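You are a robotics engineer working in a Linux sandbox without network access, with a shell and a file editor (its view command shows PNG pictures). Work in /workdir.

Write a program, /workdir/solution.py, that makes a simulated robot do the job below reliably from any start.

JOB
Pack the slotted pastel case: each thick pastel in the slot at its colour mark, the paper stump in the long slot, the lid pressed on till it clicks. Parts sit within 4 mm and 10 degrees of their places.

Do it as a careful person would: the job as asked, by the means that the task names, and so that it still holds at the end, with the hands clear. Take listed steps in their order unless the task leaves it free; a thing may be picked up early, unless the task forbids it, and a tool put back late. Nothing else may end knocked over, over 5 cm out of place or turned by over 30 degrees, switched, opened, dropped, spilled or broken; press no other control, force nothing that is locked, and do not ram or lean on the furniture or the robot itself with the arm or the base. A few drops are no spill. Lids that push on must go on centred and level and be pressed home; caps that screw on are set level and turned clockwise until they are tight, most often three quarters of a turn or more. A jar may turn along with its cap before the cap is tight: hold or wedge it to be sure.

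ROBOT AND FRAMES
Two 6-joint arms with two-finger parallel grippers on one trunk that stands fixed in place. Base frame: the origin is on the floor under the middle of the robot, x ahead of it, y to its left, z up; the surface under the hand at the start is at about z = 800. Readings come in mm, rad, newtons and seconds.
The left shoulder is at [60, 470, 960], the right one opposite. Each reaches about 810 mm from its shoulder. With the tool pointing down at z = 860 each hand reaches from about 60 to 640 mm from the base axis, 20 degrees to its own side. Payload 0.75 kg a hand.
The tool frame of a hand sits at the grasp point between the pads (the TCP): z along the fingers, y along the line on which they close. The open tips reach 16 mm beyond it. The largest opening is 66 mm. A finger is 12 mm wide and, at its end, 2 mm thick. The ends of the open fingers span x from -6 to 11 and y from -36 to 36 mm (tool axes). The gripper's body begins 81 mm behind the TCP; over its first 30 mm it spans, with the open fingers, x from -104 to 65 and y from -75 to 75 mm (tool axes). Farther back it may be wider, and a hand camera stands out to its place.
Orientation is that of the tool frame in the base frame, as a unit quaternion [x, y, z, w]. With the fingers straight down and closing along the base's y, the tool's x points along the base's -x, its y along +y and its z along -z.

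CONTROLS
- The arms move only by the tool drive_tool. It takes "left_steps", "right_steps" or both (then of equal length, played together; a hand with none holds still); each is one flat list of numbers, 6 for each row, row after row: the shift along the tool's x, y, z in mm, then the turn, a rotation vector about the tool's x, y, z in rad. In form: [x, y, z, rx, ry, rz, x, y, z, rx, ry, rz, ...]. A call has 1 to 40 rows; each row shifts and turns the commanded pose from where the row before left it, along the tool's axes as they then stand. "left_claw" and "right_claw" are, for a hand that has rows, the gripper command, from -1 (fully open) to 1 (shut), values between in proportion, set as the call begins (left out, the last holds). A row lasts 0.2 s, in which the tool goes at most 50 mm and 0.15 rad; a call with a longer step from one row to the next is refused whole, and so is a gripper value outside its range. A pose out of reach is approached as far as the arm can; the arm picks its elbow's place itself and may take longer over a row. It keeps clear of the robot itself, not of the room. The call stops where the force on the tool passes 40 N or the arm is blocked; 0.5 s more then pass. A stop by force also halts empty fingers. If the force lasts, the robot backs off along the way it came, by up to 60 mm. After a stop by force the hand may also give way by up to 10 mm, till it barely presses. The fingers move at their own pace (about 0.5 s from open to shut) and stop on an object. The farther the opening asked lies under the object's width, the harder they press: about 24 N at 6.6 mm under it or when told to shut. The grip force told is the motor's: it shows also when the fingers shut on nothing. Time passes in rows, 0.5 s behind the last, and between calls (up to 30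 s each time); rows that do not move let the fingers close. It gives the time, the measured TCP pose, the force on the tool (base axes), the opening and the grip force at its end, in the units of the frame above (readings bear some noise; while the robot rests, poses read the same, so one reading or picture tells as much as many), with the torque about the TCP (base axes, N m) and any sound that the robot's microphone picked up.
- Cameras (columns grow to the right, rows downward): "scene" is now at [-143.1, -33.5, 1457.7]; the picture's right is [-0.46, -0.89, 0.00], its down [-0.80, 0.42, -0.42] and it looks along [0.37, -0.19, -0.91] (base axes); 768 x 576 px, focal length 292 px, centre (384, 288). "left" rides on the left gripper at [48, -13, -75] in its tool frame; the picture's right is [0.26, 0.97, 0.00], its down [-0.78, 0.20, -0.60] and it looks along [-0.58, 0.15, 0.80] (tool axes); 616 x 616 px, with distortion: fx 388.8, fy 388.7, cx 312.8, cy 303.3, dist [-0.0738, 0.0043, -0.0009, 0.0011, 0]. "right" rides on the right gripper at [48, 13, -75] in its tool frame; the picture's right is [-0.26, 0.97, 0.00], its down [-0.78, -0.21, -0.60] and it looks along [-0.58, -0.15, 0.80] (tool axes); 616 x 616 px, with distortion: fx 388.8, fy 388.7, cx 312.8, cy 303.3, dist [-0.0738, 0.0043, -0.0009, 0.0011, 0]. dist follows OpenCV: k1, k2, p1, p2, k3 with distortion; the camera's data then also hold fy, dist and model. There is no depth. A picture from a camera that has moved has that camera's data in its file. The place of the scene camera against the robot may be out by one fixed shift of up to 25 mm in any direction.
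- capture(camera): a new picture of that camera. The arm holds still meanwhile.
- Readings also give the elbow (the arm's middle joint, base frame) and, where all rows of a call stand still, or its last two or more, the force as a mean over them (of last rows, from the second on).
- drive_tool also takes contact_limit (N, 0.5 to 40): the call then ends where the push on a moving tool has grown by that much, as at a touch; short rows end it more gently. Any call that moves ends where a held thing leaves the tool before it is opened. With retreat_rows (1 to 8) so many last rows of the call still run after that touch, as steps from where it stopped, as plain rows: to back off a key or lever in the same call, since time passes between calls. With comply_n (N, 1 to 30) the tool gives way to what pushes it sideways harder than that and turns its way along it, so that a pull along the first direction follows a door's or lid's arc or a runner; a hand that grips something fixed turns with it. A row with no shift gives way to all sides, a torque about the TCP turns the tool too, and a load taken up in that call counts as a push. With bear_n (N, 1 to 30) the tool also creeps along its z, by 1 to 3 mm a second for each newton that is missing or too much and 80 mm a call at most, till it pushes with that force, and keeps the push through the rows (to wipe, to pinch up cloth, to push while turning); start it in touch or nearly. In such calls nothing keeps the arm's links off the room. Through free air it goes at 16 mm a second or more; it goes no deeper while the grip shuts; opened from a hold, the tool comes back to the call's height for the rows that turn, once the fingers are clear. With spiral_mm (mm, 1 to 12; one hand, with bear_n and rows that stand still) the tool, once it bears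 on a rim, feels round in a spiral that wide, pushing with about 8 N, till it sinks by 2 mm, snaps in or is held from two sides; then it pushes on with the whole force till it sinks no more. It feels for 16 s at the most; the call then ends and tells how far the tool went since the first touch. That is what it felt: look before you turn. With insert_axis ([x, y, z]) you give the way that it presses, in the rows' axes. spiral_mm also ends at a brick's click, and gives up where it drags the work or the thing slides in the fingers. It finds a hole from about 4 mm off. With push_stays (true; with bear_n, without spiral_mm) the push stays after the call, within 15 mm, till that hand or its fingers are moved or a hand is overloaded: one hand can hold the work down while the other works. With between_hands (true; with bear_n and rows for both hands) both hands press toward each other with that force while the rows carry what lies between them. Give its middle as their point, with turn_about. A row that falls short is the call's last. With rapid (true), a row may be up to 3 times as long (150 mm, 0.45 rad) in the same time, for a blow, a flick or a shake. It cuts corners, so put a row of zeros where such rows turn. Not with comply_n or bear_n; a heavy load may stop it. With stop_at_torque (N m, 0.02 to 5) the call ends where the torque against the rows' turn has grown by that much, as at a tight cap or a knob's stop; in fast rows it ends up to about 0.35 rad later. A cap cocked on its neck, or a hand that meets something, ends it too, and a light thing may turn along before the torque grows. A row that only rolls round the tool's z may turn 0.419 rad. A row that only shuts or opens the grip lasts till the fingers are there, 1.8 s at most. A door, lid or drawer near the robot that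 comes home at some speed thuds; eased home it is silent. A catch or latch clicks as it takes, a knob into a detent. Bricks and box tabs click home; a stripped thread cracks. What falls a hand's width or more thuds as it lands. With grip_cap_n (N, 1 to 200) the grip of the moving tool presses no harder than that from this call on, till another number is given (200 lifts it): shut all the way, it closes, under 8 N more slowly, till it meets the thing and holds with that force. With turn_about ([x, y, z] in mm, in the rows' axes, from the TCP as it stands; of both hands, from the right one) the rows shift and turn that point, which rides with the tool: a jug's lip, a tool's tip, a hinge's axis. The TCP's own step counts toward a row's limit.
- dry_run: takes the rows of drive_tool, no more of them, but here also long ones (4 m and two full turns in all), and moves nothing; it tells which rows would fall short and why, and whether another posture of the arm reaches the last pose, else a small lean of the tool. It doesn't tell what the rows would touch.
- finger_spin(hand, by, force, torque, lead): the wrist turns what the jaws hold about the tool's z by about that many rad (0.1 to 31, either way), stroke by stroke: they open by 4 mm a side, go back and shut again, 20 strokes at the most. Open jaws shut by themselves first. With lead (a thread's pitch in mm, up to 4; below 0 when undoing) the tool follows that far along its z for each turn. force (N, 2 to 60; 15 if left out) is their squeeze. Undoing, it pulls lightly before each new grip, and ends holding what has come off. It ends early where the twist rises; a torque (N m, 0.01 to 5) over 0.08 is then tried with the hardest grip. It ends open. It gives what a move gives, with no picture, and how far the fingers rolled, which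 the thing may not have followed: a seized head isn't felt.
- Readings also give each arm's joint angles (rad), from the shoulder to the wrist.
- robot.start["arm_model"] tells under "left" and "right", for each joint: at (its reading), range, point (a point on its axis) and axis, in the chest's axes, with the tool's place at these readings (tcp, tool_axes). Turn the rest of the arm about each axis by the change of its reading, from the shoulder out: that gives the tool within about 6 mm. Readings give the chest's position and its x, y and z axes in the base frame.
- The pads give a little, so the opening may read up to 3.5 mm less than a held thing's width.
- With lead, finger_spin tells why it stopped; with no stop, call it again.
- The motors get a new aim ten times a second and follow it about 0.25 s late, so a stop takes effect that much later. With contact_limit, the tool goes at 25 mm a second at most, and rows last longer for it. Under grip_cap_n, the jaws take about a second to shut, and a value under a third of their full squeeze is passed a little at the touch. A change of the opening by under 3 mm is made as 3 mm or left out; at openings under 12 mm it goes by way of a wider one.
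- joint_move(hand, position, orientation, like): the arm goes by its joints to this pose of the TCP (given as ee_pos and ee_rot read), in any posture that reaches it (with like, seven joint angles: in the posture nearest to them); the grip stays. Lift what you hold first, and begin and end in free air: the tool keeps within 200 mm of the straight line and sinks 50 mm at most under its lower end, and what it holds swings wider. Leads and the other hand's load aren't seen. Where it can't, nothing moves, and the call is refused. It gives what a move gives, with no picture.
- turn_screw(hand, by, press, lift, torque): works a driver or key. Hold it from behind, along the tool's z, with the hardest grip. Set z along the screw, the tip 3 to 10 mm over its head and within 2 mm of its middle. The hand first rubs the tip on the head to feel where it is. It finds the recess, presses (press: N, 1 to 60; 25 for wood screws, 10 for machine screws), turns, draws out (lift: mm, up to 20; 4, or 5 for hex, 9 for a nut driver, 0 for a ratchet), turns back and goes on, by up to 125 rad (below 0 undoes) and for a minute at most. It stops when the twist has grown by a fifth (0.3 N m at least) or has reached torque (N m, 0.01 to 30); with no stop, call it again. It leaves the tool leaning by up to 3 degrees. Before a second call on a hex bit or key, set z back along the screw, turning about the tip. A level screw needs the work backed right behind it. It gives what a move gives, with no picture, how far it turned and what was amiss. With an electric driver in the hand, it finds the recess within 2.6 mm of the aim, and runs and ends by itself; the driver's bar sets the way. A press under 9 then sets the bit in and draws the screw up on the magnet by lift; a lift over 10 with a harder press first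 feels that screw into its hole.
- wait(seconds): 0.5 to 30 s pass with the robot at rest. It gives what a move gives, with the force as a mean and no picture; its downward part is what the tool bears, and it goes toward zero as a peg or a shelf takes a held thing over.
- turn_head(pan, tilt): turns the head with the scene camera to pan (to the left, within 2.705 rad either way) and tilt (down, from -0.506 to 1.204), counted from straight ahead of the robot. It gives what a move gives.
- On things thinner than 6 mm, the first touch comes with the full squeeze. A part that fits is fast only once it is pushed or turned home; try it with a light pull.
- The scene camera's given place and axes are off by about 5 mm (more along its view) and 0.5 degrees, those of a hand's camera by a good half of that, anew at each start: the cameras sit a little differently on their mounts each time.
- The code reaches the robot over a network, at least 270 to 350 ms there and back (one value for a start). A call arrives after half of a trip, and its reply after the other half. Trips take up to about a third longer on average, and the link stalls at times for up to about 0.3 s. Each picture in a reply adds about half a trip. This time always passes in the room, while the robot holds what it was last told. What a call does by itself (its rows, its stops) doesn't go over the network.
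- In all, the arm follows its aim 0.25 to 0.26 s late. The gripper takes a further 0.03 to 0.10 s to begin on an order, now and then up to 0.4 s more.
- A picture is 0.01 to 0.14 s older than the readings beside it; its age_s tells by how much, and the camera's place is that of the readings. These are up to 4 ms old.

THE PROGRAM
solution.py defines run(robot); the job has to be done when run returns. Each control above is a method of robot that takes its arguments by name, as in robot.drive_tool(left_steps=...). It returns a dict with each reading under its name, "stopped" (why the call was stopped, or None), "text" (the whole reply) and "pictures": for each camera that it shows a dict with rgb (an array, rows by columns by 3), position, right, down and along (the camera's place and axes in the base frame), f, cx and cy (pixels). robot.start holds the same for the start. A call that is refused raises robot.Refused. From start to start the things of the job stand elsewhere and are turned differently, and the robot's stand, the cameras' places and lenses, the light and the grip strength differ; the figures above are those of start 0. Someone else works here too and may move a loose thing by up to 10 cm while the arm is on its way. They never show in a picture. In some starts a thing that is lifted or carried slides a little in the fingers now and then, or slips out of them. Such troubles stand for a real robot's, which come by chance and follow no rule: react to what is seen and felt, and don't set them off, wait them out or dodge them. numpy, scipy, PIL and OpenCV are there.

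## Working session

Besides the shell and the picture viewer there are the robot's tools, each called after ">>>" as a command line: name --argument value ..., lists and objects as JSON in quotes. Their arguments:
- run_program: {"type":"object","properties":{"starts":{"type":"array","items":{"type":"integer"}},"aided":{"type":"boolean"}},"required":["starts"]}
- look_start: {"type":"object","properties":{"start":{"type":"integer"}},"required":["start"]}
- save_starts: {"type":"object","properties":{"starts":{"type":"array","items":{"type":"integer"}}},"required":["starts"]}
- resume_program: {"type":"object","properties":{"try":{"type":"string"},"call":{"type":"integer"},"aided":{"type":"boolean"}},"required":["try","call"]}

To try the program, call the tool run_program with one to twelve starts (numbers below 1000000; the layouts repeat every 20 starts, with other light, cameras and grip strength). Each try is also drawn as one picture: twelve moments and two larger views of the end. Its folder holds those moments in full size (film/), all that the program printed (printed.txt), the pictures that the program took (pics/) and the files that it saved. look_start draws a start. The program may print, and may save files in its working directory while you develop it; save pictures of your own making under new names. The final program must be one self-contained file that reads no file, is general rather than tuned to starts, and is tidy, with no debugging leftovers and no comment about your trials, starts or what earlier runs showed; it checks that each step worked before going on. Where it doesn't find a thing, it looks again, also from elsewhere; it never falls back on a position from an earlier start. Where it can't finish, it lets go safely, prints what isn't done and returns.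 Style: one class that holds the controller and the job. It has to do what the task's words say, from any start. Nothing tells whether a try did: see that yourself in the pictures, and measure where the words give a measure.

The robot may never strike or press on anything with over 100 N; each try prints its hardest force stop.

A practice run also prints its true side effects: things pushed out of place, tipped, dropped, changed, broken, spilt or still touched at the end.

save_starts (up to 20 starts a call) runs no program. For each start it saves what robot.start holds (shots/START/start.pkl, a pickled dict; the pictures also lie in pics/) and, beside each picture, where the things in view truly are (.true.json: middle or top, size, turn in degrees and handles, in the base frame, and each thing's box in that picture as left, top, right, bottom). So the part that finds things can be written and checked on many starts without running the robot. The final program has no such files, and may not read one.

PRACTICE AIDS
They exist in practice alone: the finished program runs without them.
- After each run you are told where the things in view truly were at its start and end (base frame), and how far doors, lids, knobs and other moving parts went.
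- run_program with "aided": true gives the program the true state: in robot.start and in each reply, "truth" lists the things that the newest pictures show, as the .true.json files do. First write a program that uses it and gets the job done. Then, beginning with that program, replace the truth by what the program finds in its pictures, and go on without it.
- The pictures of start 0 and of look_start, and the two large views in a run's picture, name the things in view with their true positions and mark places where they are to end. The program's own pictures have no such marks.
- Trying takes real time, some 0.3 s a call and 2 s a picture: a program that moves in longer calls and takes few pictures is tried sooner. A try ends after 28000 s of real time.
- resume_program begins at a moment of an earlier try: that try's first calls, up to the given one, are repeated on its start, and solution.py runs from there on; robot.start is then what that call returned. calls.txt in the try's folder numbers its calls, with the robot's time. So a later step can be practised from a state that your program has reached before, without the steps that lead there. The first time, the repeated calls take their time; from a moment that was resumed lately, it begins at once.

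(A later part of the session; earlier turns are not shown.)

```bash
cd /workdir && cat src/a_geometry.py
```

```text
"""Pack the slotted pastel case: twelve pastels, the paper stump, then the lid.

The arms' readings are off by degrees, so each hand calibrates itself: edge models of the case,
the board, the lid and the fingers are fitted to its pictures, and a Kalman filter keeps the joint
offsets, the camera mounts and the places of these things.  Pastels and the stump ("rods") are found
by their outlines and told apart by their colours.  Lengths are in mm, angles in rad.
"""
from itertools import product
from types import SimpleNamespace

import cv2
import numpy as np
from scipy.ndimage import gaussian_filter1d
from scipy.optimize import linear_sum_assignment
from scipy.spatial.transform import Rotation

HANDS = ("left", "right")
SIDE = {"left": 1, "right": -1}
OTHER = {"left": "right", "right": "left"}
X, Y, Z = np.eye(3)

# The robot.
JOINTS = [0, 1, 3, 4, 5, 6]
FRICTION = np.array([1.9, 10.7, 6.3, 2.2, 3.5, 2.0]) / 1000   # a little under each joint's dead band
FINGERS_DOWN = np.diag([-1.0, 1.0, -1.0])
FULL_OPENING = 66.0
TIP = np.array([3.1, 0.0, 17.0])       # middle between the finger ends, in the tool frame
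TIP_HALF_WIDTH, TIP_THICKNESS = 4.9, 1.5
WIDENING, THICKENING = 0.21, 0.425     # growth of a finger per mm back from its end
BODY = np.array(list(product((-104, 65), (-75, 75), (-81, -111))), float)
EASY_STRETCH, MAX_STRETCH = 584.0, 598.0   # shoulder to wrist
OUT_OF_VIEW = np.array([50.0, 0.0, 125.0])  # from its parking place, for a hand to hide nothing from the scene camera

# The things, each in its own frame: x along its long side, z up from the table.
TABLE_Z = 800.0
CASE_HALF, LIP_HALF, CASE_INNER = (137.0, 75.5), (130.9, 69.2), (128.3, 66.5)
FOOT_Z, SHOULDER_Z, LIP_Z, FOAM_Z, LABEL_Z = 3.5, 15.6, 21.0, 16.0, 16.6
LABEL_X, LABEL_HALF = (-123.8, 88.0), 14.1
MARK_HALF, MARK_Y = 14.55, (5.8, 13.3)
SLOT_X, SLOT_Y, LONG_SLOT_X, SEAT_Z = 36.0 * np.arange(-3, 3), 40.0, 108.0, 17.0
BOARD_HALF, BOARD_Z, RIB_Z, GROOVE_Z = (140.0, 75.0), 6.0, 10.0, 14.0
GROOVE_X = np.array([-119.5, -78.0, -39.0, 0.0, 39.0, 78.0, 117.0])
LID_Z, LID_SEAT_Z, HANDLE_HALF, HANDLE_Z = 20.0, 17.0, (34.6, 7.45), 43.0
PASTEL_HALF, STUMP_HALF, RADIUS, ROUNDING = 22.6, 64.0, 8.1, 2.5
STUMP_BODY, STUMP_APEX = 38.0, 66.0
PASTEL_PLAY, STUMP_PLAY = 3.1, 2.3     # either way along their slots
OFF_CENTRE = 1.9                       # a rod farther than this from its slot's middle is moved there

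# Where a thing has to be for the arm that works on it: middle and half sizes.
REACH = {"board": ((430, 210), (200, 280)), "case": ((430, -100), (200, 280)), "lid": ((430, -420), (200, 240))}

# The colour marks as printed on the case's label, row by row from its pale end.
MARKS = {1: ("white", "grey", "teal", "blue", "purple", "black"),
         -1: ("cream", "yellow", "pink", "orange", "red", "brown")}
STUMP = "stump"
NAMES = MARKS[1] + MARKS[-1] + (STUMP,)
PALE = ("white", "grey", "cream")

# Places where a rod can lie along y: the thing, and the rod's middle in its frame.
SLOTS = {name: ("case", (x, row * SLOT_Y, SEAT_Z)) for row in MARKS for name, x in zip(MARKS[row], SLOT_X)}
SLOTS[STUMP] = ("case", (LONG_SLOT_X, 0.0, SEAT_Z))
GROOVES = [("board", (x, y, GROOVE_Z)) for x in GROOVE_X for y in (-37.0, 37.0, 0.0)]

# Colours as lightness and two hues (see `tones`), each against the board's.
TONES = {"white": (0.19, -0.04, -0.19), "grey": (-0.15, -0.03, -0.17), "teal": (-0.55, -1.38, -0.06),
         "blue": (-0.64, -0.6, -1.14), "purple": (-0.69, 0.66, -1.17), "black": (-1.15, 0.05, -0.09),
         "cream": (0.09, 0.01, 0.05), "yellow": (-0.25, 0.09, 1.3), "pink": (-0.09, 0.5, -0.21),
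         "orange": (-0.52, 0.85, 0.91), "red": (-0.86, 1.7, 0.1), "brown": (-1.03, 0.68, 0.37),
         STUMP: (-0.15, 0.03, -0.11)}
FOAM_TONE, LAMP_HUE = (-0.45, 0.03, -0.07), (0.07, 0.25)
SURE = 0.42                            # an outline so like a rod's needs no second look
BOARD_SAMPLES = np.array(list(product(np.arange(-134, 135, 4), np.arange(-70, 71, 4), [BOARD_Z])))
FOAM_SAMPLES = np.array([(rib + x, row * y, FOAM_Z) for rib, x, row, y
                         in product(SLOT_X + 18, (-3, 0, 3), MARKS, np.arange(22, 59, 4))])

# Handling the rods.
GRIP_FORCE, SLIDE_FORCE = 14.0, 8.0
GRIP_DEPTH = 5.0                       # the open fingers pass a rod's axis by this much at most
PASS_X, PASS_HEIGHT, PASS_ROLL, PASS_OFFSET, PASS_DEPTH = 420.0, 62.0, 0.96, 11.5, 7.0
STUMP_GRIP = -23.0                     # held so far off its middle, the stump shows the camera its near point
HOVER, CARRY_HEIGHT = 35.0, 60.0
PICK_CLEARANCE, SLIDE_CLEARANCE, DROP_CLEARANCE = 1.5, 1.2, 2.2   # under the finger ends
PITCHES = np.radians((0, -15, 10, 20, 28, 35, 41))
SINK = 2.5                             # half shut, the fingers go this much deeper
ATTEMPTS, CENTRINGS = 12, 4
LID_HAND, LID_GRIP_Z, LID_LIFT = "right", 32.0, 22.0

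# Where each unknown stands in the filter's state.
STATE = {"left": np.arange(0, 12), "right": np.arange(12, 24), "case": np.arange(24, 27),
         "board": np.arange(27, 30), "lid": np.arange(30, 33), "table": np.arange(33, 34)}
ARM_SPREAD = [0.015, 0.02, 0.015, 0.03, 0.03, 0.08, 3.0, 3.0, 5.0, 0.003, 0.003, 0.003]
ARM_DRIFT = [0.0003] * 6 + [0.0] * 6
PLAY = [0.35] * 3 + [0.002] * 3        # what the offsets leave unexplained in one picture


class Setback(Exception):
    """A step has not worked; the robot has to look round again."""


# ---------------------------------------------------------------- geometry

def turn(vector):
    return cv2.Rodrigues(np.asarray(vector, float))[0]


def turn_vector(rotation):
    return Rotation.from_matrix(rotation).as_rotvec()


def unit(vectors):
    return vectors / np.maximum(np.linalg.norm(vectors, axis=-1, keepdims=True), 1e-9)


def pose(rotation, position):
    result = np.eye(4)
    result[:3, :3], result[:3, 3] = rotation, position
    return result


def invert(frame):
    return pose(frame[:3, :3].T, -frame[:3, :3].T @ frame[:3, 3])


def apply(frame, points):
    return np.asarray(points, float) @ frame[:3, :3].T + frame[:3, 3]


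def shifted(frame, shift):
    return pose(frame[:3, :3], frame[:3, 3] + shift)


def twist(six):
    return pose(turn(six[3:]), six[:3])


def untwist(frame):
    return np.r_[frame[:3, 3], turn_vector(frame[:3, :3])]


def pose_error(goal, actual):
    """Shift and turn, in base axes, that lead from one pose to another."""
    return np.r_[goal[:3, 3] - actual[:3, 3], turn_vector(goal[:3, :3] @ actual[:3, :3].T)]


def advanced(frame, change):
    return pose(turn(change[3:]) @ frame[:3, :3], frame[:3, 3] + change[:3])


def heading(axis):
    return np.arctan2(axis[1], axis[0])


def frame_along(axis):
    """Axes with x along the given one and y level."""
    across = unit(np.cross(Z, axis))
    return np.c_[axis, across, np.cross(axis, across)]


def grip_axes(axis, pitch=0.0, roll=0.0):
    """Tool axes that close across an axis; the fingers lean along it by pitch, round it by roll."""
    return frame_along(axis) @ turn(roll * X) @ turn(-pitch * Y) @ FINGERS_DOWN


def make_grip(offset, pitch, depth=GRIP_DEPTH):
    """A rod's middle and axis in the tool frame when it is held off its middle by leaning fingers."""
    axis, down = np.array([[-np.cos(pitch), 0, np.sin(pitch)], [np.sin(pitch), 0, np.cos(pitch)]])
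    return SimpleNamespace(centre=TIP - depth * down - offset * axis, axis=axis)


def tool_for(grip, centre, axis, roll=0.0):
    """The tool pose that has a gripped rod lie with this middle and axis."""
    axes = frame_along(axis) @ turn(roll * X) @ frame_along(grip.axis @ FINGERS_DOWN).T @ FINGERS_DOWN
    return pose(axes, centre - axes @ grip.centre)


def facing_left(frame):
    """A thing's frame, turned half round if need be so that its x points to the robot's left."""
    return frame if frame[1, 0] > 0 else frame @ pose(turn(np.pi * Z), 0)


def tool_on_lid(grip, lid):
    """The tool pose that has the lid, gripped by its handle, lie in this frame."""
    return tool_for(grip, apply(lid, LID_GRIP_Z * Z), lid[:3, 0], np.arcsin(lid[2, 1]))


def backed(tool, distance):
    return shifted(tool, -distance * tool[:3, 2])


def claw(opening):
    return float(np.clip(1 - 2 * opening / FULL_OPENING, -1, 1))


# ---------------------------------------------------------------- pictures

def camera_pose(picture):
    axes = np.array([picture["right"], picture["down"], picture["along"]], float).T
    return pose(Rotation.from_matrix(axes).as_matrix(), picture["position"])


def project(picture, points):
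    """Pixels of points given in the camera's frame."""
    depth = np.maximum(points[..., 2], 1.0)
    x, y = points[..., 0] / depth, points[..., 1] / depth
    k1, k2, p1, p2, _ = picture.get("dist", [0] * 5)
    r2 = np.minimum(x * x + y * y, 2.5)
    gain = 1 + k1 * r2 + k2 * r2 * r2
    column = picture["f"] * (x * gain + 2 * p1 * x * y + p2 * (r2 + 2 * x * x)) + picture["cx"]
    row = picture.get("fy", picture["f"]) * (y * gain + p1 * (r2 + 2 * y * y) + 2 * p2 * x * y)
    return np.stack([column, row + picture["cy"]], -1)


def sample(image, pixels):
    """Bilinear values of an image at an array of pixels with two leading dimensions."""
    return cv2.remap(image, np.clip(pixels, -9, 9999).astype(np.float32), None, cv2.INTER_LINEAR)


def tones(rgb):
    """Lightness and two hues on a log scale, on which shadows change little but the lightness."""
    red, green, blue = np.moveaxis(np.log(np.asarray(rgb, np.float32) + 12), -1, 0)
    return np.stack([(red + green + blue) / 3, 1.5 * (red - green), 1.5 * (green - blue)], -1)


def make_view(picture, camera, hand=None):
    """A picture with what the fits need: smoothed colours, edge channels, a map of unhidden pixels."""
    rgb = cv2.GaussianBlur(picture["rgb"].astype(np.float32), (0, 0), 0.7)
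    channels = np.dstack([rgb[..., 0] - 0.7 * rgb[..., 2], rgb.mean(2), rgb.min(2), 50 * np.log(rgb.mean(2) + 15)])
    clear = np.pad(np.ones(np.subtract(rgb.shape[:2], 6), np.float32), 3)
    return SimpleNamespace(picture=picture, camera=camera, hand=hand, rgb=rgb, channels=channels, clear=clear,
                           tones=tones(rgb), palette=None)


def hide(view, points, margin=5):
    """Mark as hidden what lies behind the hull of points given in the camera's frame."""
    hull = cv2.convexHull(project(view.picture, points).astype(np.int32))
    cv2.fillConvexPoly(view.clear, hull, 0)
    cv2.polylines(view.clear, [hull], True, 0, 2 * margin)


def finger_points(side, opening, backs):
    """Corners of a finger's cross-sections at some distances from its end, in the tool frame."""
    return TIP + np.array([[end * (TIP_HALF_WIDTH + WIDENING * back),
                            side * (opening / 2 + outer * (TIP_THICKNESS + THICKENING * back)), -back]
                           for back, end, outer in product(backs, (-1, 1), (0, 1))])


def carriage_points(side, opening):
    return np.array([[x, side * (opening / 2 + y), z] for x, y, z in product((-12, 25), (4, 70), (-30, -55))])


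def top_view(view, frame, height, half, scale):
    """The plane at a height in a frame, seen from above (columns along x, rows along y), and what shows of it."""
    xs, ys = (np.arange(-h, h + scale / 2, scale) for h in half)
    points = apply(invert(view.camera) @ frame, np.dstack([*np.meshgrid(xs, ys), np.full((len(ys), len(xs)), height)]))
    pixels = project(view.picture, points)
    blur = 0.4 * scale * view.picture["f"] / abs(view.camera[2, 3] - frame[2, 3])
    rgb = cv2.GaussianBlur(view.rgb, (0, 0), blur) if blur > 0.9 else view.rgb
    return sample(rgb, pixels), ((sample(view.clear, pixels) > 0.99) & (points[..., 2] > 1)).astype(np.float32)


# ---------------------------------------------------------------- edge models

WOOD, BRIGHT, WHITE, DIM = range(4)


def edge_model(segments):
    """Points along segments (start, end, direction from light to dark, channel, spacing)."""
    parts = []
    for start, end, darker, channel, spacing in segments:
        start, run = np.asarray(start, float), np.subtract(end, start)
        count = max(1, round(np.linalg.norm(run) / spacing))
        points = start + np.outer((np.arange(count) + 0.5) / count, run)
        parts.append(np.c_[points, np.tile(np.r_[unit(run), darker, channel], (count, 1))])
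    table = np.vstack(parts)
    return SimpleNamespace(points=table[:, :3], along=table[:, 3:6], darker=table[:, 6:9],
                           channel=table[:, 9].astype(int))


def box_outline(eye, half, foot, top, channel, spacing=5.0, inward=False):
    """A box's outline from an eye: the foot of the sides that face it, the top of the others."""
    segments = []
    for (axis, run), side in product(((0, 1), (1, 0)), (-1, 1)):
        outward = side * np.eye(3)[axis]
        middle = outward * half[axis] + Z * (foot if side * eye[axis] > half[axis] else top)
        reach = np.eye(3)[run] * (half[run] - 3)
        segments.append((middle - reach, middle + reach, -outward if inward else outward, channel, spacing))
    return segments


def case_edges(eye):
    def spread(segment):
        return (segment[0] - eye) @ segment[2] / (eye[2] - segment[0][2])

    segments = [max(pair, key=spread) for pair in zip(box_outline(eye, CASE_HALF, FOOT_Z, SHOULDER_Z, WOOD),
                                                      box_outline(eye, LIP_HALF, LIP_Z, LIP_Z, WOOD))]
    label = LABEL_Z * Z
    for x, side in product(SLOT_X[:5] + 18, (-1, 1)):
        rib = label + [x, side * LABEL_HALF, 0]
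        segments.append((rib - 4 * X, rib + 4 * X, side * Y, BRIGHT, 2))
    for x, side, half in ((LABEL_X[0], -1, 11), (LABEL_X[1], 1, 3)):
        segments.append((label + [x, -half, 0], label + [x, half, 0], side * X, BRIGHT, 2))
    for column, row in ((2, 1), (3, 1), (4, 1), (5, 1), (3, -1), (4, -1), (5, -1)):
        mark = label + SLOT_X[column] * X
        segments.append((mark + [-12, row * MARK_Y[0], 0], mark + [12, row * MARK_Y[0], 0], row * Y, WHITE, 4))
        for side in (-1, 1) if column < 5 else (-1,):
            end = mark + side * MARK_HALF * X
            segments.append((end + 7 * row * Y, end + 12 * row * Y, -side * X, WHITE, 1.25))
    return edge_model(segments)


def board_edges(eye):
    return edge_model(box_outline(eye, BOARD_HALF, 0, BOARD_Z, DIM))


def lid_edges(eye):
    return edge_model(box_outline(eye, CASE_HALF, 0, LID_Z - 1, WOOD)
                      + box_outline(eye, HANDLE_HALF, LID_Z, HANDLE_Z, BRIGHT, 3, inward=True))


def held_lid_edges(eye):
    """From so near, the handle shows both its foot and its rounded top."""
    segments = box_outline(eye, CASE_HALF, 0, LID_Z - 1, WOOD)
    for foot in (LID_Z, HANDLE_Z - 1.5):
        handle = box_outline(eye, HANDLE_HALF, foot, HANDLE_Z - 0.6, BRIGHT, 1.0, inward=True)
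        segments += handle[:2] + [(*side[:-1], 4.0) for side in handle[2:]]
    return edge_model(segments)


def finger_edges(_):
    segments = []
    for side in (-1, 1):
        end = TIP + side * FULL_OPENING / 2 * Y
        segments.append((end - 4 * X, end + 4 * X, -Z, BRIGHT, 1.3))
        far, near = end - TIP_HALF_WIDTH * X, end + [TIP_HALF_WIDTH, side * TIP_THICKNESS, 0]
        for corner, run, darker in ((far, np.array([-WIDENING, 0, -1]), X),
                                    (near, np.array([WIDENING, side * THICKENING, -1]), -X - side * Y)):
            segments.append((corner + 2 * run, corner + 30 * run, darker, BRIGHT, 2))
    return edge_model(segments)


EDGES = {"case": case_edges, "board": board_edges, "lid": lid_edges}


def find_edges(view, camera, model, reach, clear):
    """Look across each model point for its edge: which points show, their pixels, normals and offsets."""
    local = invert(camera)
    points = apply(local, model.points)
    pixels = project(view.picture, points)
    shown = np.flatnonzero((points[:, 2] > 10) & (sample(clear, pixels[None])[0] > 0.99))
    if not len(shown):
        return shown, pixels[:0], pixels[:0], np.zeros(0), np.zeros(0, bool)
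    points, pixels = points[shown], pixels[shown]
    along, darker = (project(view.picture, points + 0.1 * direction[shown] @ local[:3, :3].T) - pixels
                     for direction in (model.along, model.darker))
    along = unit(along)
    normal = along[:, ::-1] * [-1, 1]
    normal *= np.where((darker * normal).sum(1) < 0, -1, 1)[:, None]
    steps = np.arange(-reach - 1, reach + 1.1, 0.5)
    line = pixels[:, None] + steps[:, None] * normal[:, None]
    profile = sum(sample(view.channels, line + side * along[:, None]) for side in (-1, 0, 1)) / 3
    rows = np.arange(len(shown))
    profile = profile[rows, :, model.channel[shown]]
    fall = (profile[:, :-2] - profile[:, 2:]) * np.exp(-0.25 * (steps[1:-1] / reach) ** 2)
    fall *= sample(clear, line)[:, 1:-1] > 0.99
    peak = np.clip(fall.argmax(1), 1, fall.shape[1] - 2)
    before, best, after = (fall[rows, peak + k] for k in (-1, 0, 1))
    offset = steps[1:-1][peak] + 0.25 * np.clip((before - after) / np.minimum(before - 2 * best + after, -1e-6), -2, 2)
    return shown, pixels, normal, offset, best > 4


def fit_edges(view, edges_of, camera_of, prior, spread, reaches, start=None, clear=None, near=180.0):
    """Fit the unknowns that place the camera in a model's frame, from their prior and its covariance.

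    Nearer than `near`, the model's own faults outweigh the picture's grain.
    """
    value, weight = np.array(prior if start is None else start, float), np.linalg.inv(spread)
    probes = np.diag(np.minimum(0.1 * np.sqrt(np.diag(spread)), 1e-3))
    clear = view.clear if clear is None else clear
    for reach in reaches:
        camera = camera_of(value)
        model = edges_of(camera[:3, 3])
        shown, pixels, normal, offset, found = find_edges(view, camera, model, reach, clear)
        points = model.points[shown]
        slopes = np.stack([((project(view.picture, apply(invert(camera_of(value + probe)), points)) - pixels)
                            * normal).sum(1) / probe.sum() for probe in probes], 1)
        step = np.zeros(len(value))
        slack = np.maximum(1, near / apply(invert(camera), points)[:, 2])
        for scale in np.array([0.5, 0.3, 0.2, 0.15, 0.15]) * reach:
            trust = found / (slack ** 2 + ((offset - slopes @ step) / max(scale, 0.5)) ** 2) / max(1.0, reach / 4) ** 2
            information = weight + slopes.T @ (slopes * trust[:, None])
            step = np.linalg.solve(information, slopes.T @ (offset * trust) + weight @ (prior - value))
        value = value + step
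    agree = found & (abs(offset - slopes @ step) < 1.3 * slack)
    outline, marks = np.isin(model.channel[shown], (WOOD, DIM)), model.channel[shown] == WHITE
    groups = [kind & (model.darker[shown] @ way > 0.7) for kind in (outline, marks) for way in (X, -X, Y, -Y)]
    sides = np.array([group.sum() >= 7 for group in groups])
    return SimpleNamespace(value=value, spread=np.linalg.inv(information), camera=camera_of(value),
                           shown=len(shown), count=int(agree.sum()),
                           share=min((agree[group].mean() for group, seen in zip(groups, sides) if seen), default=0.0),
                           corner=sides[:2].any() and sides[2:4].any(), sides=sides[:4].sum(),
                           surprise=float((value - prior) @ weight @ (value - prior)))


def fit_held_lid(view, camera, lid):
    """The lid's frame in the tool's: about where it was, unless its edges clearly show that it has slid."""
    def moved(value):
        return lid @ pose(np.eye(3), LID_GRIP_Z * Z) @ twist(value) @ pose(np.eye(3), -LID_GRIP_Z * Z)

    def fit(doubt, reaches, start=None):
        return fit_edges(view, held_lid_edges, lambda value: invert(moved(value)) @ camera, np.zeros(6),
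                         np.diag(np.square(doubt)), reaches, start)

    fits = [fit((1, 0.4, 0.7, 0.004, 0.008, 0.004), (8, 5, 3))]
    fits += [fit((6, 0.6, 3, 0.01, 0.05, 0.01), (20, 12, 8, 5, 3), (slide, 0, 0, 0, tilt, 0))
             for slide, tilt in product((0, -5, 5, -10, 10), (0, -0.06, 0.06))]
    best = max(fits, key=lambda fit: fit.count - 0.3 * fit.surprise + 11 * (fit is fits[0]))
    return moved(best.value) if best.count > 0.55 * best.shown else None


def label_runs_right(view, camera):
    """Whether the case, seen by a camera placed in its frame, has its pale marks at the end where they belong."""
    pale = np.array(list(product(SLOT_X[:3], (-9.5, 9.5), [LABEL_Z])))[:, None] + np.outer((-8, 0, 8), X)
    pixels = project(view.picture, apply(invert(camera), np.stack([pale, pale * [-1, 1, 1]]).reshape(2, -1, 3)))
    shown, (first, last) = (sample(view.clear, pixels) > 0.99).all(0), sample(view.tones, pixels)[..., 0]
    return shown.sum() >= 4 and np.median((first - last)[shown]) > 0.1


def plan_of(name, scale):
    """A rough picture of a thing on the dark table, from above, and the area that counts."""
    xs = np.arange(-180, 180 + scale / 2, scale)
    x, y = np.meshgrid(xs, xs)

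    def inside(half, middle=(0, 0)):
        return (abs(x - middle[0]) < half[0]) & (abs(y - middle[1]) < half[1])

    plan = np.zeros((*x.shape, 3), np.float32) + np.float32([45, 38, 30])
    plan[inside(CASE_HALF)] = (225, 215, 180) if name == "board" else (215, 155, 85)
    if name == "board":
        for groove, row in product(GROOVE_X[1:], (-37, 37)):
            plan[inside((9, PASTEL_HALF), (groove, row))] = (150, 130, 105)
    if name == "lid":
        plan[inside(HANDLE_HALF)] = (105, 65, 45)
    if name == "case":
        plan[inside(CASE_INNER)] = (100, 95, 78)
        plan[inside((np.ptp(LABEL_X) / 2, LABEL_HALF), (np.mean(LABEL_X), 0))] = (240, 232, 210)
        plan[inside((54, LABEL_HALF), (36, 0)) & (abs(y) > MARK_Y[0])] = (140, 105, 110)
    return plan_channels(plan, name), inside(np.add(CASE_HALF, 14)).astype(np.float32)


def plan_channels(rgb, name):
    """What plans are matched by: light and warmth, for the pale board mostly its contrast with the table."""
    light, warmth = rgb.mean(2) / 255, (rgb[..., 0] - rgb[..., 2]) / 255
    if name == "board":
        light, warmth = 0.5 * np.log(2 * light + 0.2), 0.1 * warmth / (light + 0.1)
    return cv2.GaussianBlur(np.dstack([light, warmth]), (0, 0), 0.7)


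def match_plan(view, name, middle, half, count=3, scale=4.0):
    """Best places (score, x, y, yaw) of a thing in a view, by correlation with its plan."""
    image, seen = top_view(view, pose(np.eye(3), middle), 12.0, np.add(half, 180), scale)
    image = plan_channels(image, name) * seen[..., None]
    plan, area = plan_of(name, scale)
    planes, squares, centre = cv2.split(image), (image * image).sum(2), (len(area) - 1) / 2

    def correlate(picture, pattern):
        return cv2.matchTemplate(picture, pattern, cv2.TM_CCORR)

    places = []
    for yaw in np.radians(np.arange(-180, 180 if name == "case" else 0, 6)):
        spin = cv2.getRotationMatrix2D((centre, centre), -np.degrees(yaw), 1)
        mask = cv2.warpAffine(area, spin, area.shape)
        pattern = cv2.warpAffine(plan, spin, area.shape)
        total = np.maximum(correlate(seen, mask), 1)
        both = correlate(image, pattern * mask[..., None])
        own, theirs = correlate(squares, mask), correlate(seen, (pattern * pattern).sum(2) * mask)
        for plane, colour in zip(planes, cv2.split(pattern)):
            a, b = correlate(plane, mask), correlate(seen, colour * mask)
            both, own, theirs = both - a * b / total, own - a * a / total, theirs - b * b / total
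        score = both / np.sqrt(np.maximum(own, 0.003 * total) * np.maximum(theirs, 0.003 * total))
        score *= np.minimum(1, total / area.sum() / 0.7) ** 0.5
        for _ in range(2):
            _, peak, _, spot = cv2.minMaxLoc(score)
            places.append((peak, *(middle[:2] - half + scale * np.array(spot)), yaw))
            cv2.circle(score, spot, round(28 / scale), -1, -1)
    best = []
    for place in sorted(places, reverse=True):
        if all(np.hypot(*np.subtract(place, kept)[1:3]) > 25 or np.cos(place[3] - kept[3]) < 0.95 for kept in best):
            best.append(place)
    return best[:count]


def fit_fallen_lid(view, near):
    """The frame of the lid near a point, where it may lie flat, on the case or leaning against it."""
    fits, rests = [], ((0, 0), (LIP_Z, 0), (12, -0.1), (12, 0.1), (18, -0.14), (18, 0.14))
    spread = np.diag(np.square((10, 10, 8, 0.04, 0.06, 0.08)))
    for (_, x, y, yaw), (height, tilt) in product(match_plan(view, "lid", near, (120, 120)), rests):
        lid = facing_left(pose(turn(yaw * Z), [x, y, near[2] - LID_Z]))
        fit = fit_edges(view, lid_edges, lambda value: invert(lid @ twist(value)) @ view.camera,
                        [0, 0, height, 0, tilt, 0], spread, (24, 16, 10, 6, 4, 3))
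        if fit.count > max(70, 0.65 * fit.shown) and fit.sides >= 3:
            fits.append((fit.count, lid @ twist(fit.value)))
    return max(fits, key=lambda fit: fit[0], default=(0, None))[1]
```

```bash
cd /workdir && cat src/b_rods.py
```

```text
# ---------------------------------------------------------------- rods in pictures

PIECE_WEIGHTS = np.repeat([1, 1.5], [8, 4])
LANES = (-0.7, -0.35, 0, 0.35, 0.7)    # across a rod's face, where its colours are taken


def rod_outline(eye, centres, axes, half):
    """Outline points and outward directions of many rods from one eye: (rod, piece, point, xyz).

    Four pieces run along each side, then two across each end.
    """
    axis, toward = axes[:, None, None], (eye - centres)[:, None, None]
    along = (toward * axis).sum(-1, keepdims=True)
    up, near = unit(toward - along * axis), RADIUS / np.linalg.norm(toward - along * axis, axis=-1, keepdims=True)
    side, signs = np.cross(axis, up), np.float32([-1, 1])[:, None, None]
    flank = near * up + signs.repeat(4, 0) * np.sqrt(np.maximum(1 - near ** 2, 0)) * side
    body = STUMP_BODY if half == STUMP_HALF else half - ROUNDING
    sides = np.tile(np.linspace(-body, body, 16, dtype=np.float32), 2).reshape(8, 4, 1) * axis + RADIUS * flank
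    signs, across = signs.repeat(2, 0), np.tile(np.linspace(-0.75, 0.75, 8, dtype=np.float32), 2).reshape(4, 4, 1)
    if half == STUMP_HALF:
        width, taper = abs(across) + 0.15, STUMP_APEX - body
        rise = np.clip((STUMP_APEX - signs * along) * near / taper, -0.9, 0.9)
        radial = rise * up + np.sign(across) * np.sqrt(1 - rise ** 2) * side
        ends = signs * (STUMP_APEX - taper * width) * axis + RADIUS * width * radial
        outward = unit(taper * radial + signs * RADIUS * axis) * np.ones_like(width)
    else:
        rim, height = np.sign(half - signs * along) * up, np.sqrt(1 - across ** 2)
        ends = signs * body * axis + (RADIUS - ROUNDING) * (height * rim + across * side)
        outward = unit(np.cross(toward - ends, height * side - across * rim))
        outward *= np.sign((outward * signs * axis).sum(-1, keepdims=True))
        ends += ROUNDING * outward
    return (centres[:, None, None] + np.concatenate([sides, ends], 1),
            np.concatenate([np.broadcast_to(flank, sides.shape), outward], 1))


def rod_face(eye, centres, axes, half, rows, lanes):
    """Points on the side of many rods that faces an eye: (rod, row, lane, xyz)."""
    axis, toward = axes[:, None, None], (eye - centres)[:, None, None]
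    up = unit(toward - (toward * axis).sum(-1, keepdims=True) * axis)
    along = min(0.72 * half, 0.85 * STUMP_BODY) * np.linspace(-1, 1, rows, dtype=np.float32)[:, None, None]
    across = np.float32(lanes)[:, None]
    radial = np.sqrt(1 - across ** 2) * up + across * np.cross(axis, up)
    return centres[:, None, None] + along * axis + RADIUS * radial


def look_up(view, points):
    """The tones at an array of points in the camera's frame, and which of them are not behind the fingers."""
    pixels = project(view.picture, points).reshape(len(points), -1, 2)
    return sample(view.tones, pixels).reshape(points.shape), sample(view.free, pixels).reshape(points.shape[:-1]) > 0.99


def roughness(view, centres, axes, half):
    """How uneven the faces of many rods, given in the camera's frame, look."""
    face, rows = look_up(view, rod_face(0, centres, axes, half, 10 if half == PASTEL_HALF else 22, (-0.45, 0, 0.45)))
    rows = rows.all(2)[:, 2:] & rows.all(2)[:, :-2]
    changes = (np.linalg.norm(np.diff(face[:, 1:].mean(2), axis=1), axis=-1)
               + abs(np.diff(face[..., 0], 2, axis=1)).mean(2)
               + 0.2 * abs(np.diff(face[:, 2:, :, 0], 2, axis=2))[..., 0])
    return ((changes * rows).sum(1) + 0.1) / (rows.sum(1) + 0.5)


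def outline_evidence(view, camera, centres, axes, half, gap):
    """How well each outline piece of many rods stands out round a smooth inside (0 to 1), and whether it shows.

    On a held rod the fingers cast their shadows, so there the inside only has to match the view's palette.
    """
    local = invert(camera)
    centres, axes = np.float32(apply(local, centres)), np.float32(axes @ local[:3, :3].T)
    points, outward = rod_outline(0, centres, axes, half)
    edge, shown = look_up(view, np.stack([points + gap * outward, points - gap * outward], 2))
    contrast = np.minimum(np.linalg.norm((edge[:, :, 0] - edge[:, :, 1]).mean(2), axis=-1), 0.6)
    unrest = 0.5 * np.linalg.norm(np.diff(edge[:, :, 1], 2, axis=2), axis=-1).mean(2)
    if view.palette is None:
        unrest += 2.5 * roughness(view, centres, axes, half)[:, None]
    else:
        inside, outside = (np.linalg.norm((look_up(view, points + step * outward)[0].mean(2)[:, :, None] - view.palette)
                                          * [0.5, 1, 1], axis=-1).min(2) for step in (-gap - 0.7, gap + 0.7))
        contrast, unrest = np.minimum(contrast, 0.1 + 3 * outside), unrest + 0.05 + 2 * inside
    return contrast / (contrast + 0.02 + unrest), shown.all((2, 3))


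def outline_marks(sights, centres, axes, half, gap):
    """The evidence for the two sides and the two ends of many rods, and in how many views they show."""
    total, count = np.zeros((2, len(axes), 12))
    for view, camera in sights:
        inside = np.flatnonzero(sample(view.near_free, project(view.picture, apply(invert(camera), centres))[None])[0])
        if len(inside):
            evidence, shown = outline_evidence(view, camera, centres[inside], axes[inside], half, gap)
            total[inside] += evidence * shown
            count[inside] += shown
    total, count = (np.add.reduceat(values, [0, 4, 8, 10], 1) / [4, 4, 2, 2] for values in (total, count))
    return (total + 0.06) / (count + 0.4), count


def likeness(marks, half):
    """How much like a rod an outline is.  A pastel shows mostly by its sides, the stump by its cones."""
    marks = np.concatenate([np.sort(marks[..., :2]), marks[..., 2:]], -1)
    weights = (0.3, 0.3, 0.2, 0.2) if half == PASTEL_HALF else (0.08, 0.32, 0.3, 0.3)
    return np.exp(np.log(marks + 0.1) @ weights) - 0.1


def fit_rod(sights, half, centre, axis, doubt, count=400):
    """The rod near a guess whose outline shows best in some views, each given with its camera's pose.

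    The doubt is that along, across and above the guess, and that of its yaw and its tilt.
    """
    frame, noise = frame_along(axis), np.random.default_rng(0)
    mean, spread = np.zeros(5), np.eye(5)

    def rods(steps):
        steps = np.atleast_2d(steps) * doubt
        return centre + steps[:, :3] @ frame.T, unit(np.c_[np.ones(len(steps)), steps[:, 3:]]) @ frame.T

    for gap in (2.0, 1.7, 1.4, 1.1, 0.9, 0.8, 0.7):
        steps = noise.multivariate_normal(mean, spread, count)
        score = -0.08 * (steps ** 2).sum(1)
        for view, camera in sights:
            evidence, shown = outline_evidence(view, camera, *rods(steps), half, gap)
            usual = (evidence * shown).sum(0) / np.maximum(shown.sum(0), 1)
            score += np.where(shown, evidence, usual) @ (PIECE_WEIGHTS * (shown.mean(0) > 0.7))
        best = steps[np.argsort(-score)[:count // 12]]
        mean, spread = best.mean(0), 1.3 * np.cov(best.T) + 0.1 * spread
    centres, axes = rods(mean)
    marks, seen = outline_marks(sights, centres, axes, half, 1.0)
    return SimpleNamespace(centre=centres[0], axis=axes[0], half=half, marks=marks[0], seen=seen[0],
                           likeness=likeness(marks[0], half), name=None, tone=None, support=None,
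                           examined=False, packed=False, stray=0.0, misses=0)


def fit_held_rod(view, camera, half, centre, axis):
    """The rod in the fingers: about where it was, unless its outline clearly shows that it has slid."""
    face = rod_face(camera[:3, 3], centre[None], axis[None], 0.75 * half, 8, LANES)
    view.free = view.near_free = np.ones_like(view.free)
    view.palette = look_up(view, apply(invert(camera), face))[0].reshape(-1, 3)
    fits = [fit_rod([(view, camera)], half, centre, axis, (1.5, 0.5, 0.8, 0.01, 0.02))]
    fits += [fit_rod([(view, camera)], half, centre + slide * axis, axis, (2.0, 0.5, 0.8, 0.01, 0.05), 250)
             for slide in (0, -5, 5, -10, 10, -15, 15)]
    centres, axes = (np.array([getattr(fit, part) for fit in fits]) for part in ("centre", "axis"))
    evidence, shown = outline_evidence(view, camera, centres, axes, half, 0.5)
    gain = np.where(shown, evidence, 0.3) - np.where(shown[0], evidence[0], 0.6)
    gain = np.where(shown & shown[0], gain, np.minimum(gain, 0) * (shown | shown[0])) * PIECE_WEIGHTS
    slide, sides, ends = abs((centres - centre) @ axis), gain[:, :8].sum(1), gain[:, 8:].sum(1)
    gain = ends + np.where(slide > 3, np.minimum(sides, 0), sides)
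    gain[1:] -= 0.55 + 0.03 * slide[1:]
    return fits[gain.argmax()]


def slot_offset(views, berth):
    """How far along its slot a rod lies from the middle, by where its own colours end."""
    half, steps = berth.half, np.arange(-5, 5.1, 0.25)
    rod = fit_rod(sights_of(views), half, berth.centre, berth.axis, (2, 1.5, 0.2, 1.6 / half, 0.2 / half), 300)
    centres = rod.centre + np.outer(steps - (rod.centre - berth.centre) @ berth.axis, berth.axis)
    axes, score = np.tile(rod.axis, (len(steps), 1)), -0.002 * steps ** 2
    for view in views:
        eye, local = view.camera[:3, 3], invert(view.camera)
        face, shown = look_up(view, apply(local, rod_face(eye, rod.centre[None], rod.axis[None], half, 8, LANES)))
        if shown.sum() >= 10:
            ends, outward = np.array(rod_outline(eye, centres, axes, half))[:, :, 8:].reshape(2, len(steps), -1, 1, 3)
            across, seen = look_up(view, apply(local, ends + np.c_[[-2, -0.8, 0.8]] * outward))
            foreign = np.linalg.norm((across[:, :, :1] - face[shown]) * [0.5, 1, 1], axis=-1).min(2)
            contrast = np.minimum(np.linalg.norm(across[:, :, 1] - across[:, :, 2], axis=-1), 0.8)
            score += (contrast / (contrast + 0.25 + 2 * foreign) * seen.all((0, 2))).mean(1)
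    return steps[gaussian_filter1d(score, 2, mode="nearest").argmax()]


def unburnt(tone):
    """How far the hues of some tones can be trusted, which they cannot where the green is burnt out."""
    green = np.exp(tone @ [1, -2 / 9, 2 / 9]) - 12
    return np.clip((252 - green) / 15, 0.02, 1)


def rod_tone(view, rod):
    """The lightness and the hues of the shadier half of a rod's face, the other half's lightness; and their weights."""
    face = rod_face(view.camera[:3, 3], rod.centre[None], rod.axis[None], rod.half, 12, np.linspace(-0.8, 0.8, 9))
    face, shown = look_up(view, apply(invert(view.camera), face[0]))
    face = face[shown.all(1)].reshape(-1, 3)
    if len(face) < 50:
        return None
    shady, bright = np.array_split(face[np.argsort(face[:, 0])], 2)
    shadiest = shady[:2 * len(shady) // 3]
    trust = unburnt(shadiest)
    return (np.r_[shady[:, 0].mean(), np.average(shadiest[:, 1:], 0, trust), bright[:, 0].mean()],
            np.r_[1, trust.mean(), trust.mean(), 1])


def scan_rods(sights, half, spots, count):
    """The best rough guesses (middle, axis) for rods that lie at some of the spots."""
    yaws = np.arange(0, np.pi, np.radians(15 if half == PASTEL_HALF else 5))
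    axes = np.c_[np.cos(yaws), np.sin(yaws), 0 * yaws]
    scores = likeness(np.array([outline_marks(sights, spots, np.tile(axis, (len(spots), 1)), half, 2.5)[0]
                                for axis in axes]), half)
    guesses = []
    for _ in range(count):
        turned, best = np.unravel_index(scores.argmax(), scores.shape)
        guesses.append((spots[best], axes[turned]))
        local = abs((spots - spots[best]) @ frame_along(axes[turned]))
        scores[np.ix_(abs(axes @ axes[turned]) > 0.8, (local[:, 0] < 0.5 * half) & (local[:, 1] < 7))] = -np.inf
    return guesses


def sights_of(views):
    return [(view, view.camera) for view in views]


def hide_rods(view, rods):
    for rod in rods:
        outline = rod_outline(view.camera[:3, 3], rod.centre[None], rod.axis[None], rod.half)[0]
        hide(view, apply(invert(view.camera), outline.reshape(-1, 3)), 3)


def rod_distance(one, other):
    """How near the axes of two rods come to each other."""
    steps = np.linspace(-1, 1, 15)
    first, second = (rod.centre + np.outer(steps * (rod.half - RADIUS), rod.axis) for rod in (one, other))
    return np.linalg.norm(first[:, None] - second, axis=2).min()


def title(name):
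    return "paper stump" if name == STUMP else f"{name} pastel"


def half_length(name):
    return STUMP_HALF if name == STUMP else PASTEL_HALF


def colour_misfit(tone, name):
    """How far a tone lies from a rod's colour, in units of its usual scatter."""
    colour = np.array(TONES[name])
    scatter = [0.07, 0.04, 0.04] + 0.12 * abs(colour) + 0.07 * np.linalg.norm(colour) + 0.12 * (name == "black")
    return np.linalg.norm((tone[:3] - colour) / scatter)


def wrong_hue(tone, name):
    """Whether a tone is plainly not a rod's, even if that lies in warmer or cooler light than the ground."""
    hue = np.array(TONES[name][1:])
    misfits = np.linalg.norm(tone[1:3] - hue - np.outer((-1, 0, 1), LAMP_HUE), axis=1)
    return misfits.min() > 0.45 + 0.35 * np.linalg.norm(hue)


def like_foam(tone):
    return np.linalg.norm(tone[1:3] - FOAM_TONE[1:]) < 0.3 and abs(tone[3] - FOAM_TONE[0]) < 0.29


def depth_of_colour(tone, name):
    """How far a tone lies on the way from what an empty place shows (0) to a rod's colour (1)."""
    if name == "black":
        return -tone[0] / 0.8
    way = np.subtract(TONES[name], FOAM_TONE) + [0.1, 0, 0]
    return (tone[[3, 1, 2]] - FOAM_TONE - [0.1, 0, 0]) @ way / (way @ way)


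def likeness_as(rod, name):
    """On the dark table the black pastel shows faintly all round, while a shadow has one or two strong edges."""
    return likeness(np.minimum(rod.marks, 0.36), rod.half) if name == "black" else rod.likeness


def merit(rod, name):
    """How likely it is, on a log scale, that something seen is the named rod rather than none."""
    if rod.tone is None or rod.half != half_length(name):
        return -99.0
    return ((likeness_as(rod, name) - 0.2) / 0.03 - 4 * np.log1p(colour_misfit(rod.tone, name) ** 2 / 6)
            - 25 * max(0.55 - depth_of_colour(rod.tone, name), 0) - min((rod.stray / 15) ** 2, 6))


def convincing(rod):
    if rod.stray > 15 or rod.misses or colour_misfit(rod.tone, rod.name) > 3.5:
        return False
    enough = SURE if not rod.examined else 0.275 if rod.name == "black" else 0.36
    return likeness_as(rod, rod.name) > enough


def sort_pale(rods, loyalty):
    """Give out the pale pastels' names anew, by how they differ from each other, which depends little on the light.

    The loyalty is what it counts for a rod to keep its name.
    """
    pale = [rod for rod in rods if rod.name in PALE and rod.tone is not None]
    names = [rod.name for rod in pale]
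    suits = np.reshape([rod.tone[[3, 1, 2]] @ TONES[name] for rod in pale for name in names], (len(pale), len(pale)))
    for row, column in zip(*linear_sum_assignment(suits + loyalty * np.eye(len(pale)), maximize=True)):
        pale[row].name = names[column]
    return rods


def name_rods(seen, names, settled):
    """Choose among things seen, apart from the settled rods, the ones that fit the names best."""
    kept = []
    for rod in sorted(seen, key=lambda rod: -max(merit(rod, name) + 3 * (name == STUMP) for name in NAMES)):
        if all(rod_distance(rod, other) > 12 for other in kept + settled):
            kept.append(rod)
    merits = np.reshape([max(merit(rod, name), 0) / (1 + rod.misses) for rod in kept for name in names],
                        (len(kept), len(names)))
    chosen = [pair for pair in zip(*linear_sum_assignment(merits, maximize=True)) if merits[pair] > 0]
    for row, column in chosen:
        kept[row].name = names[column]
    return sort_pale([kept[row] for row, _ in chosen], loyalty=0.004)
```

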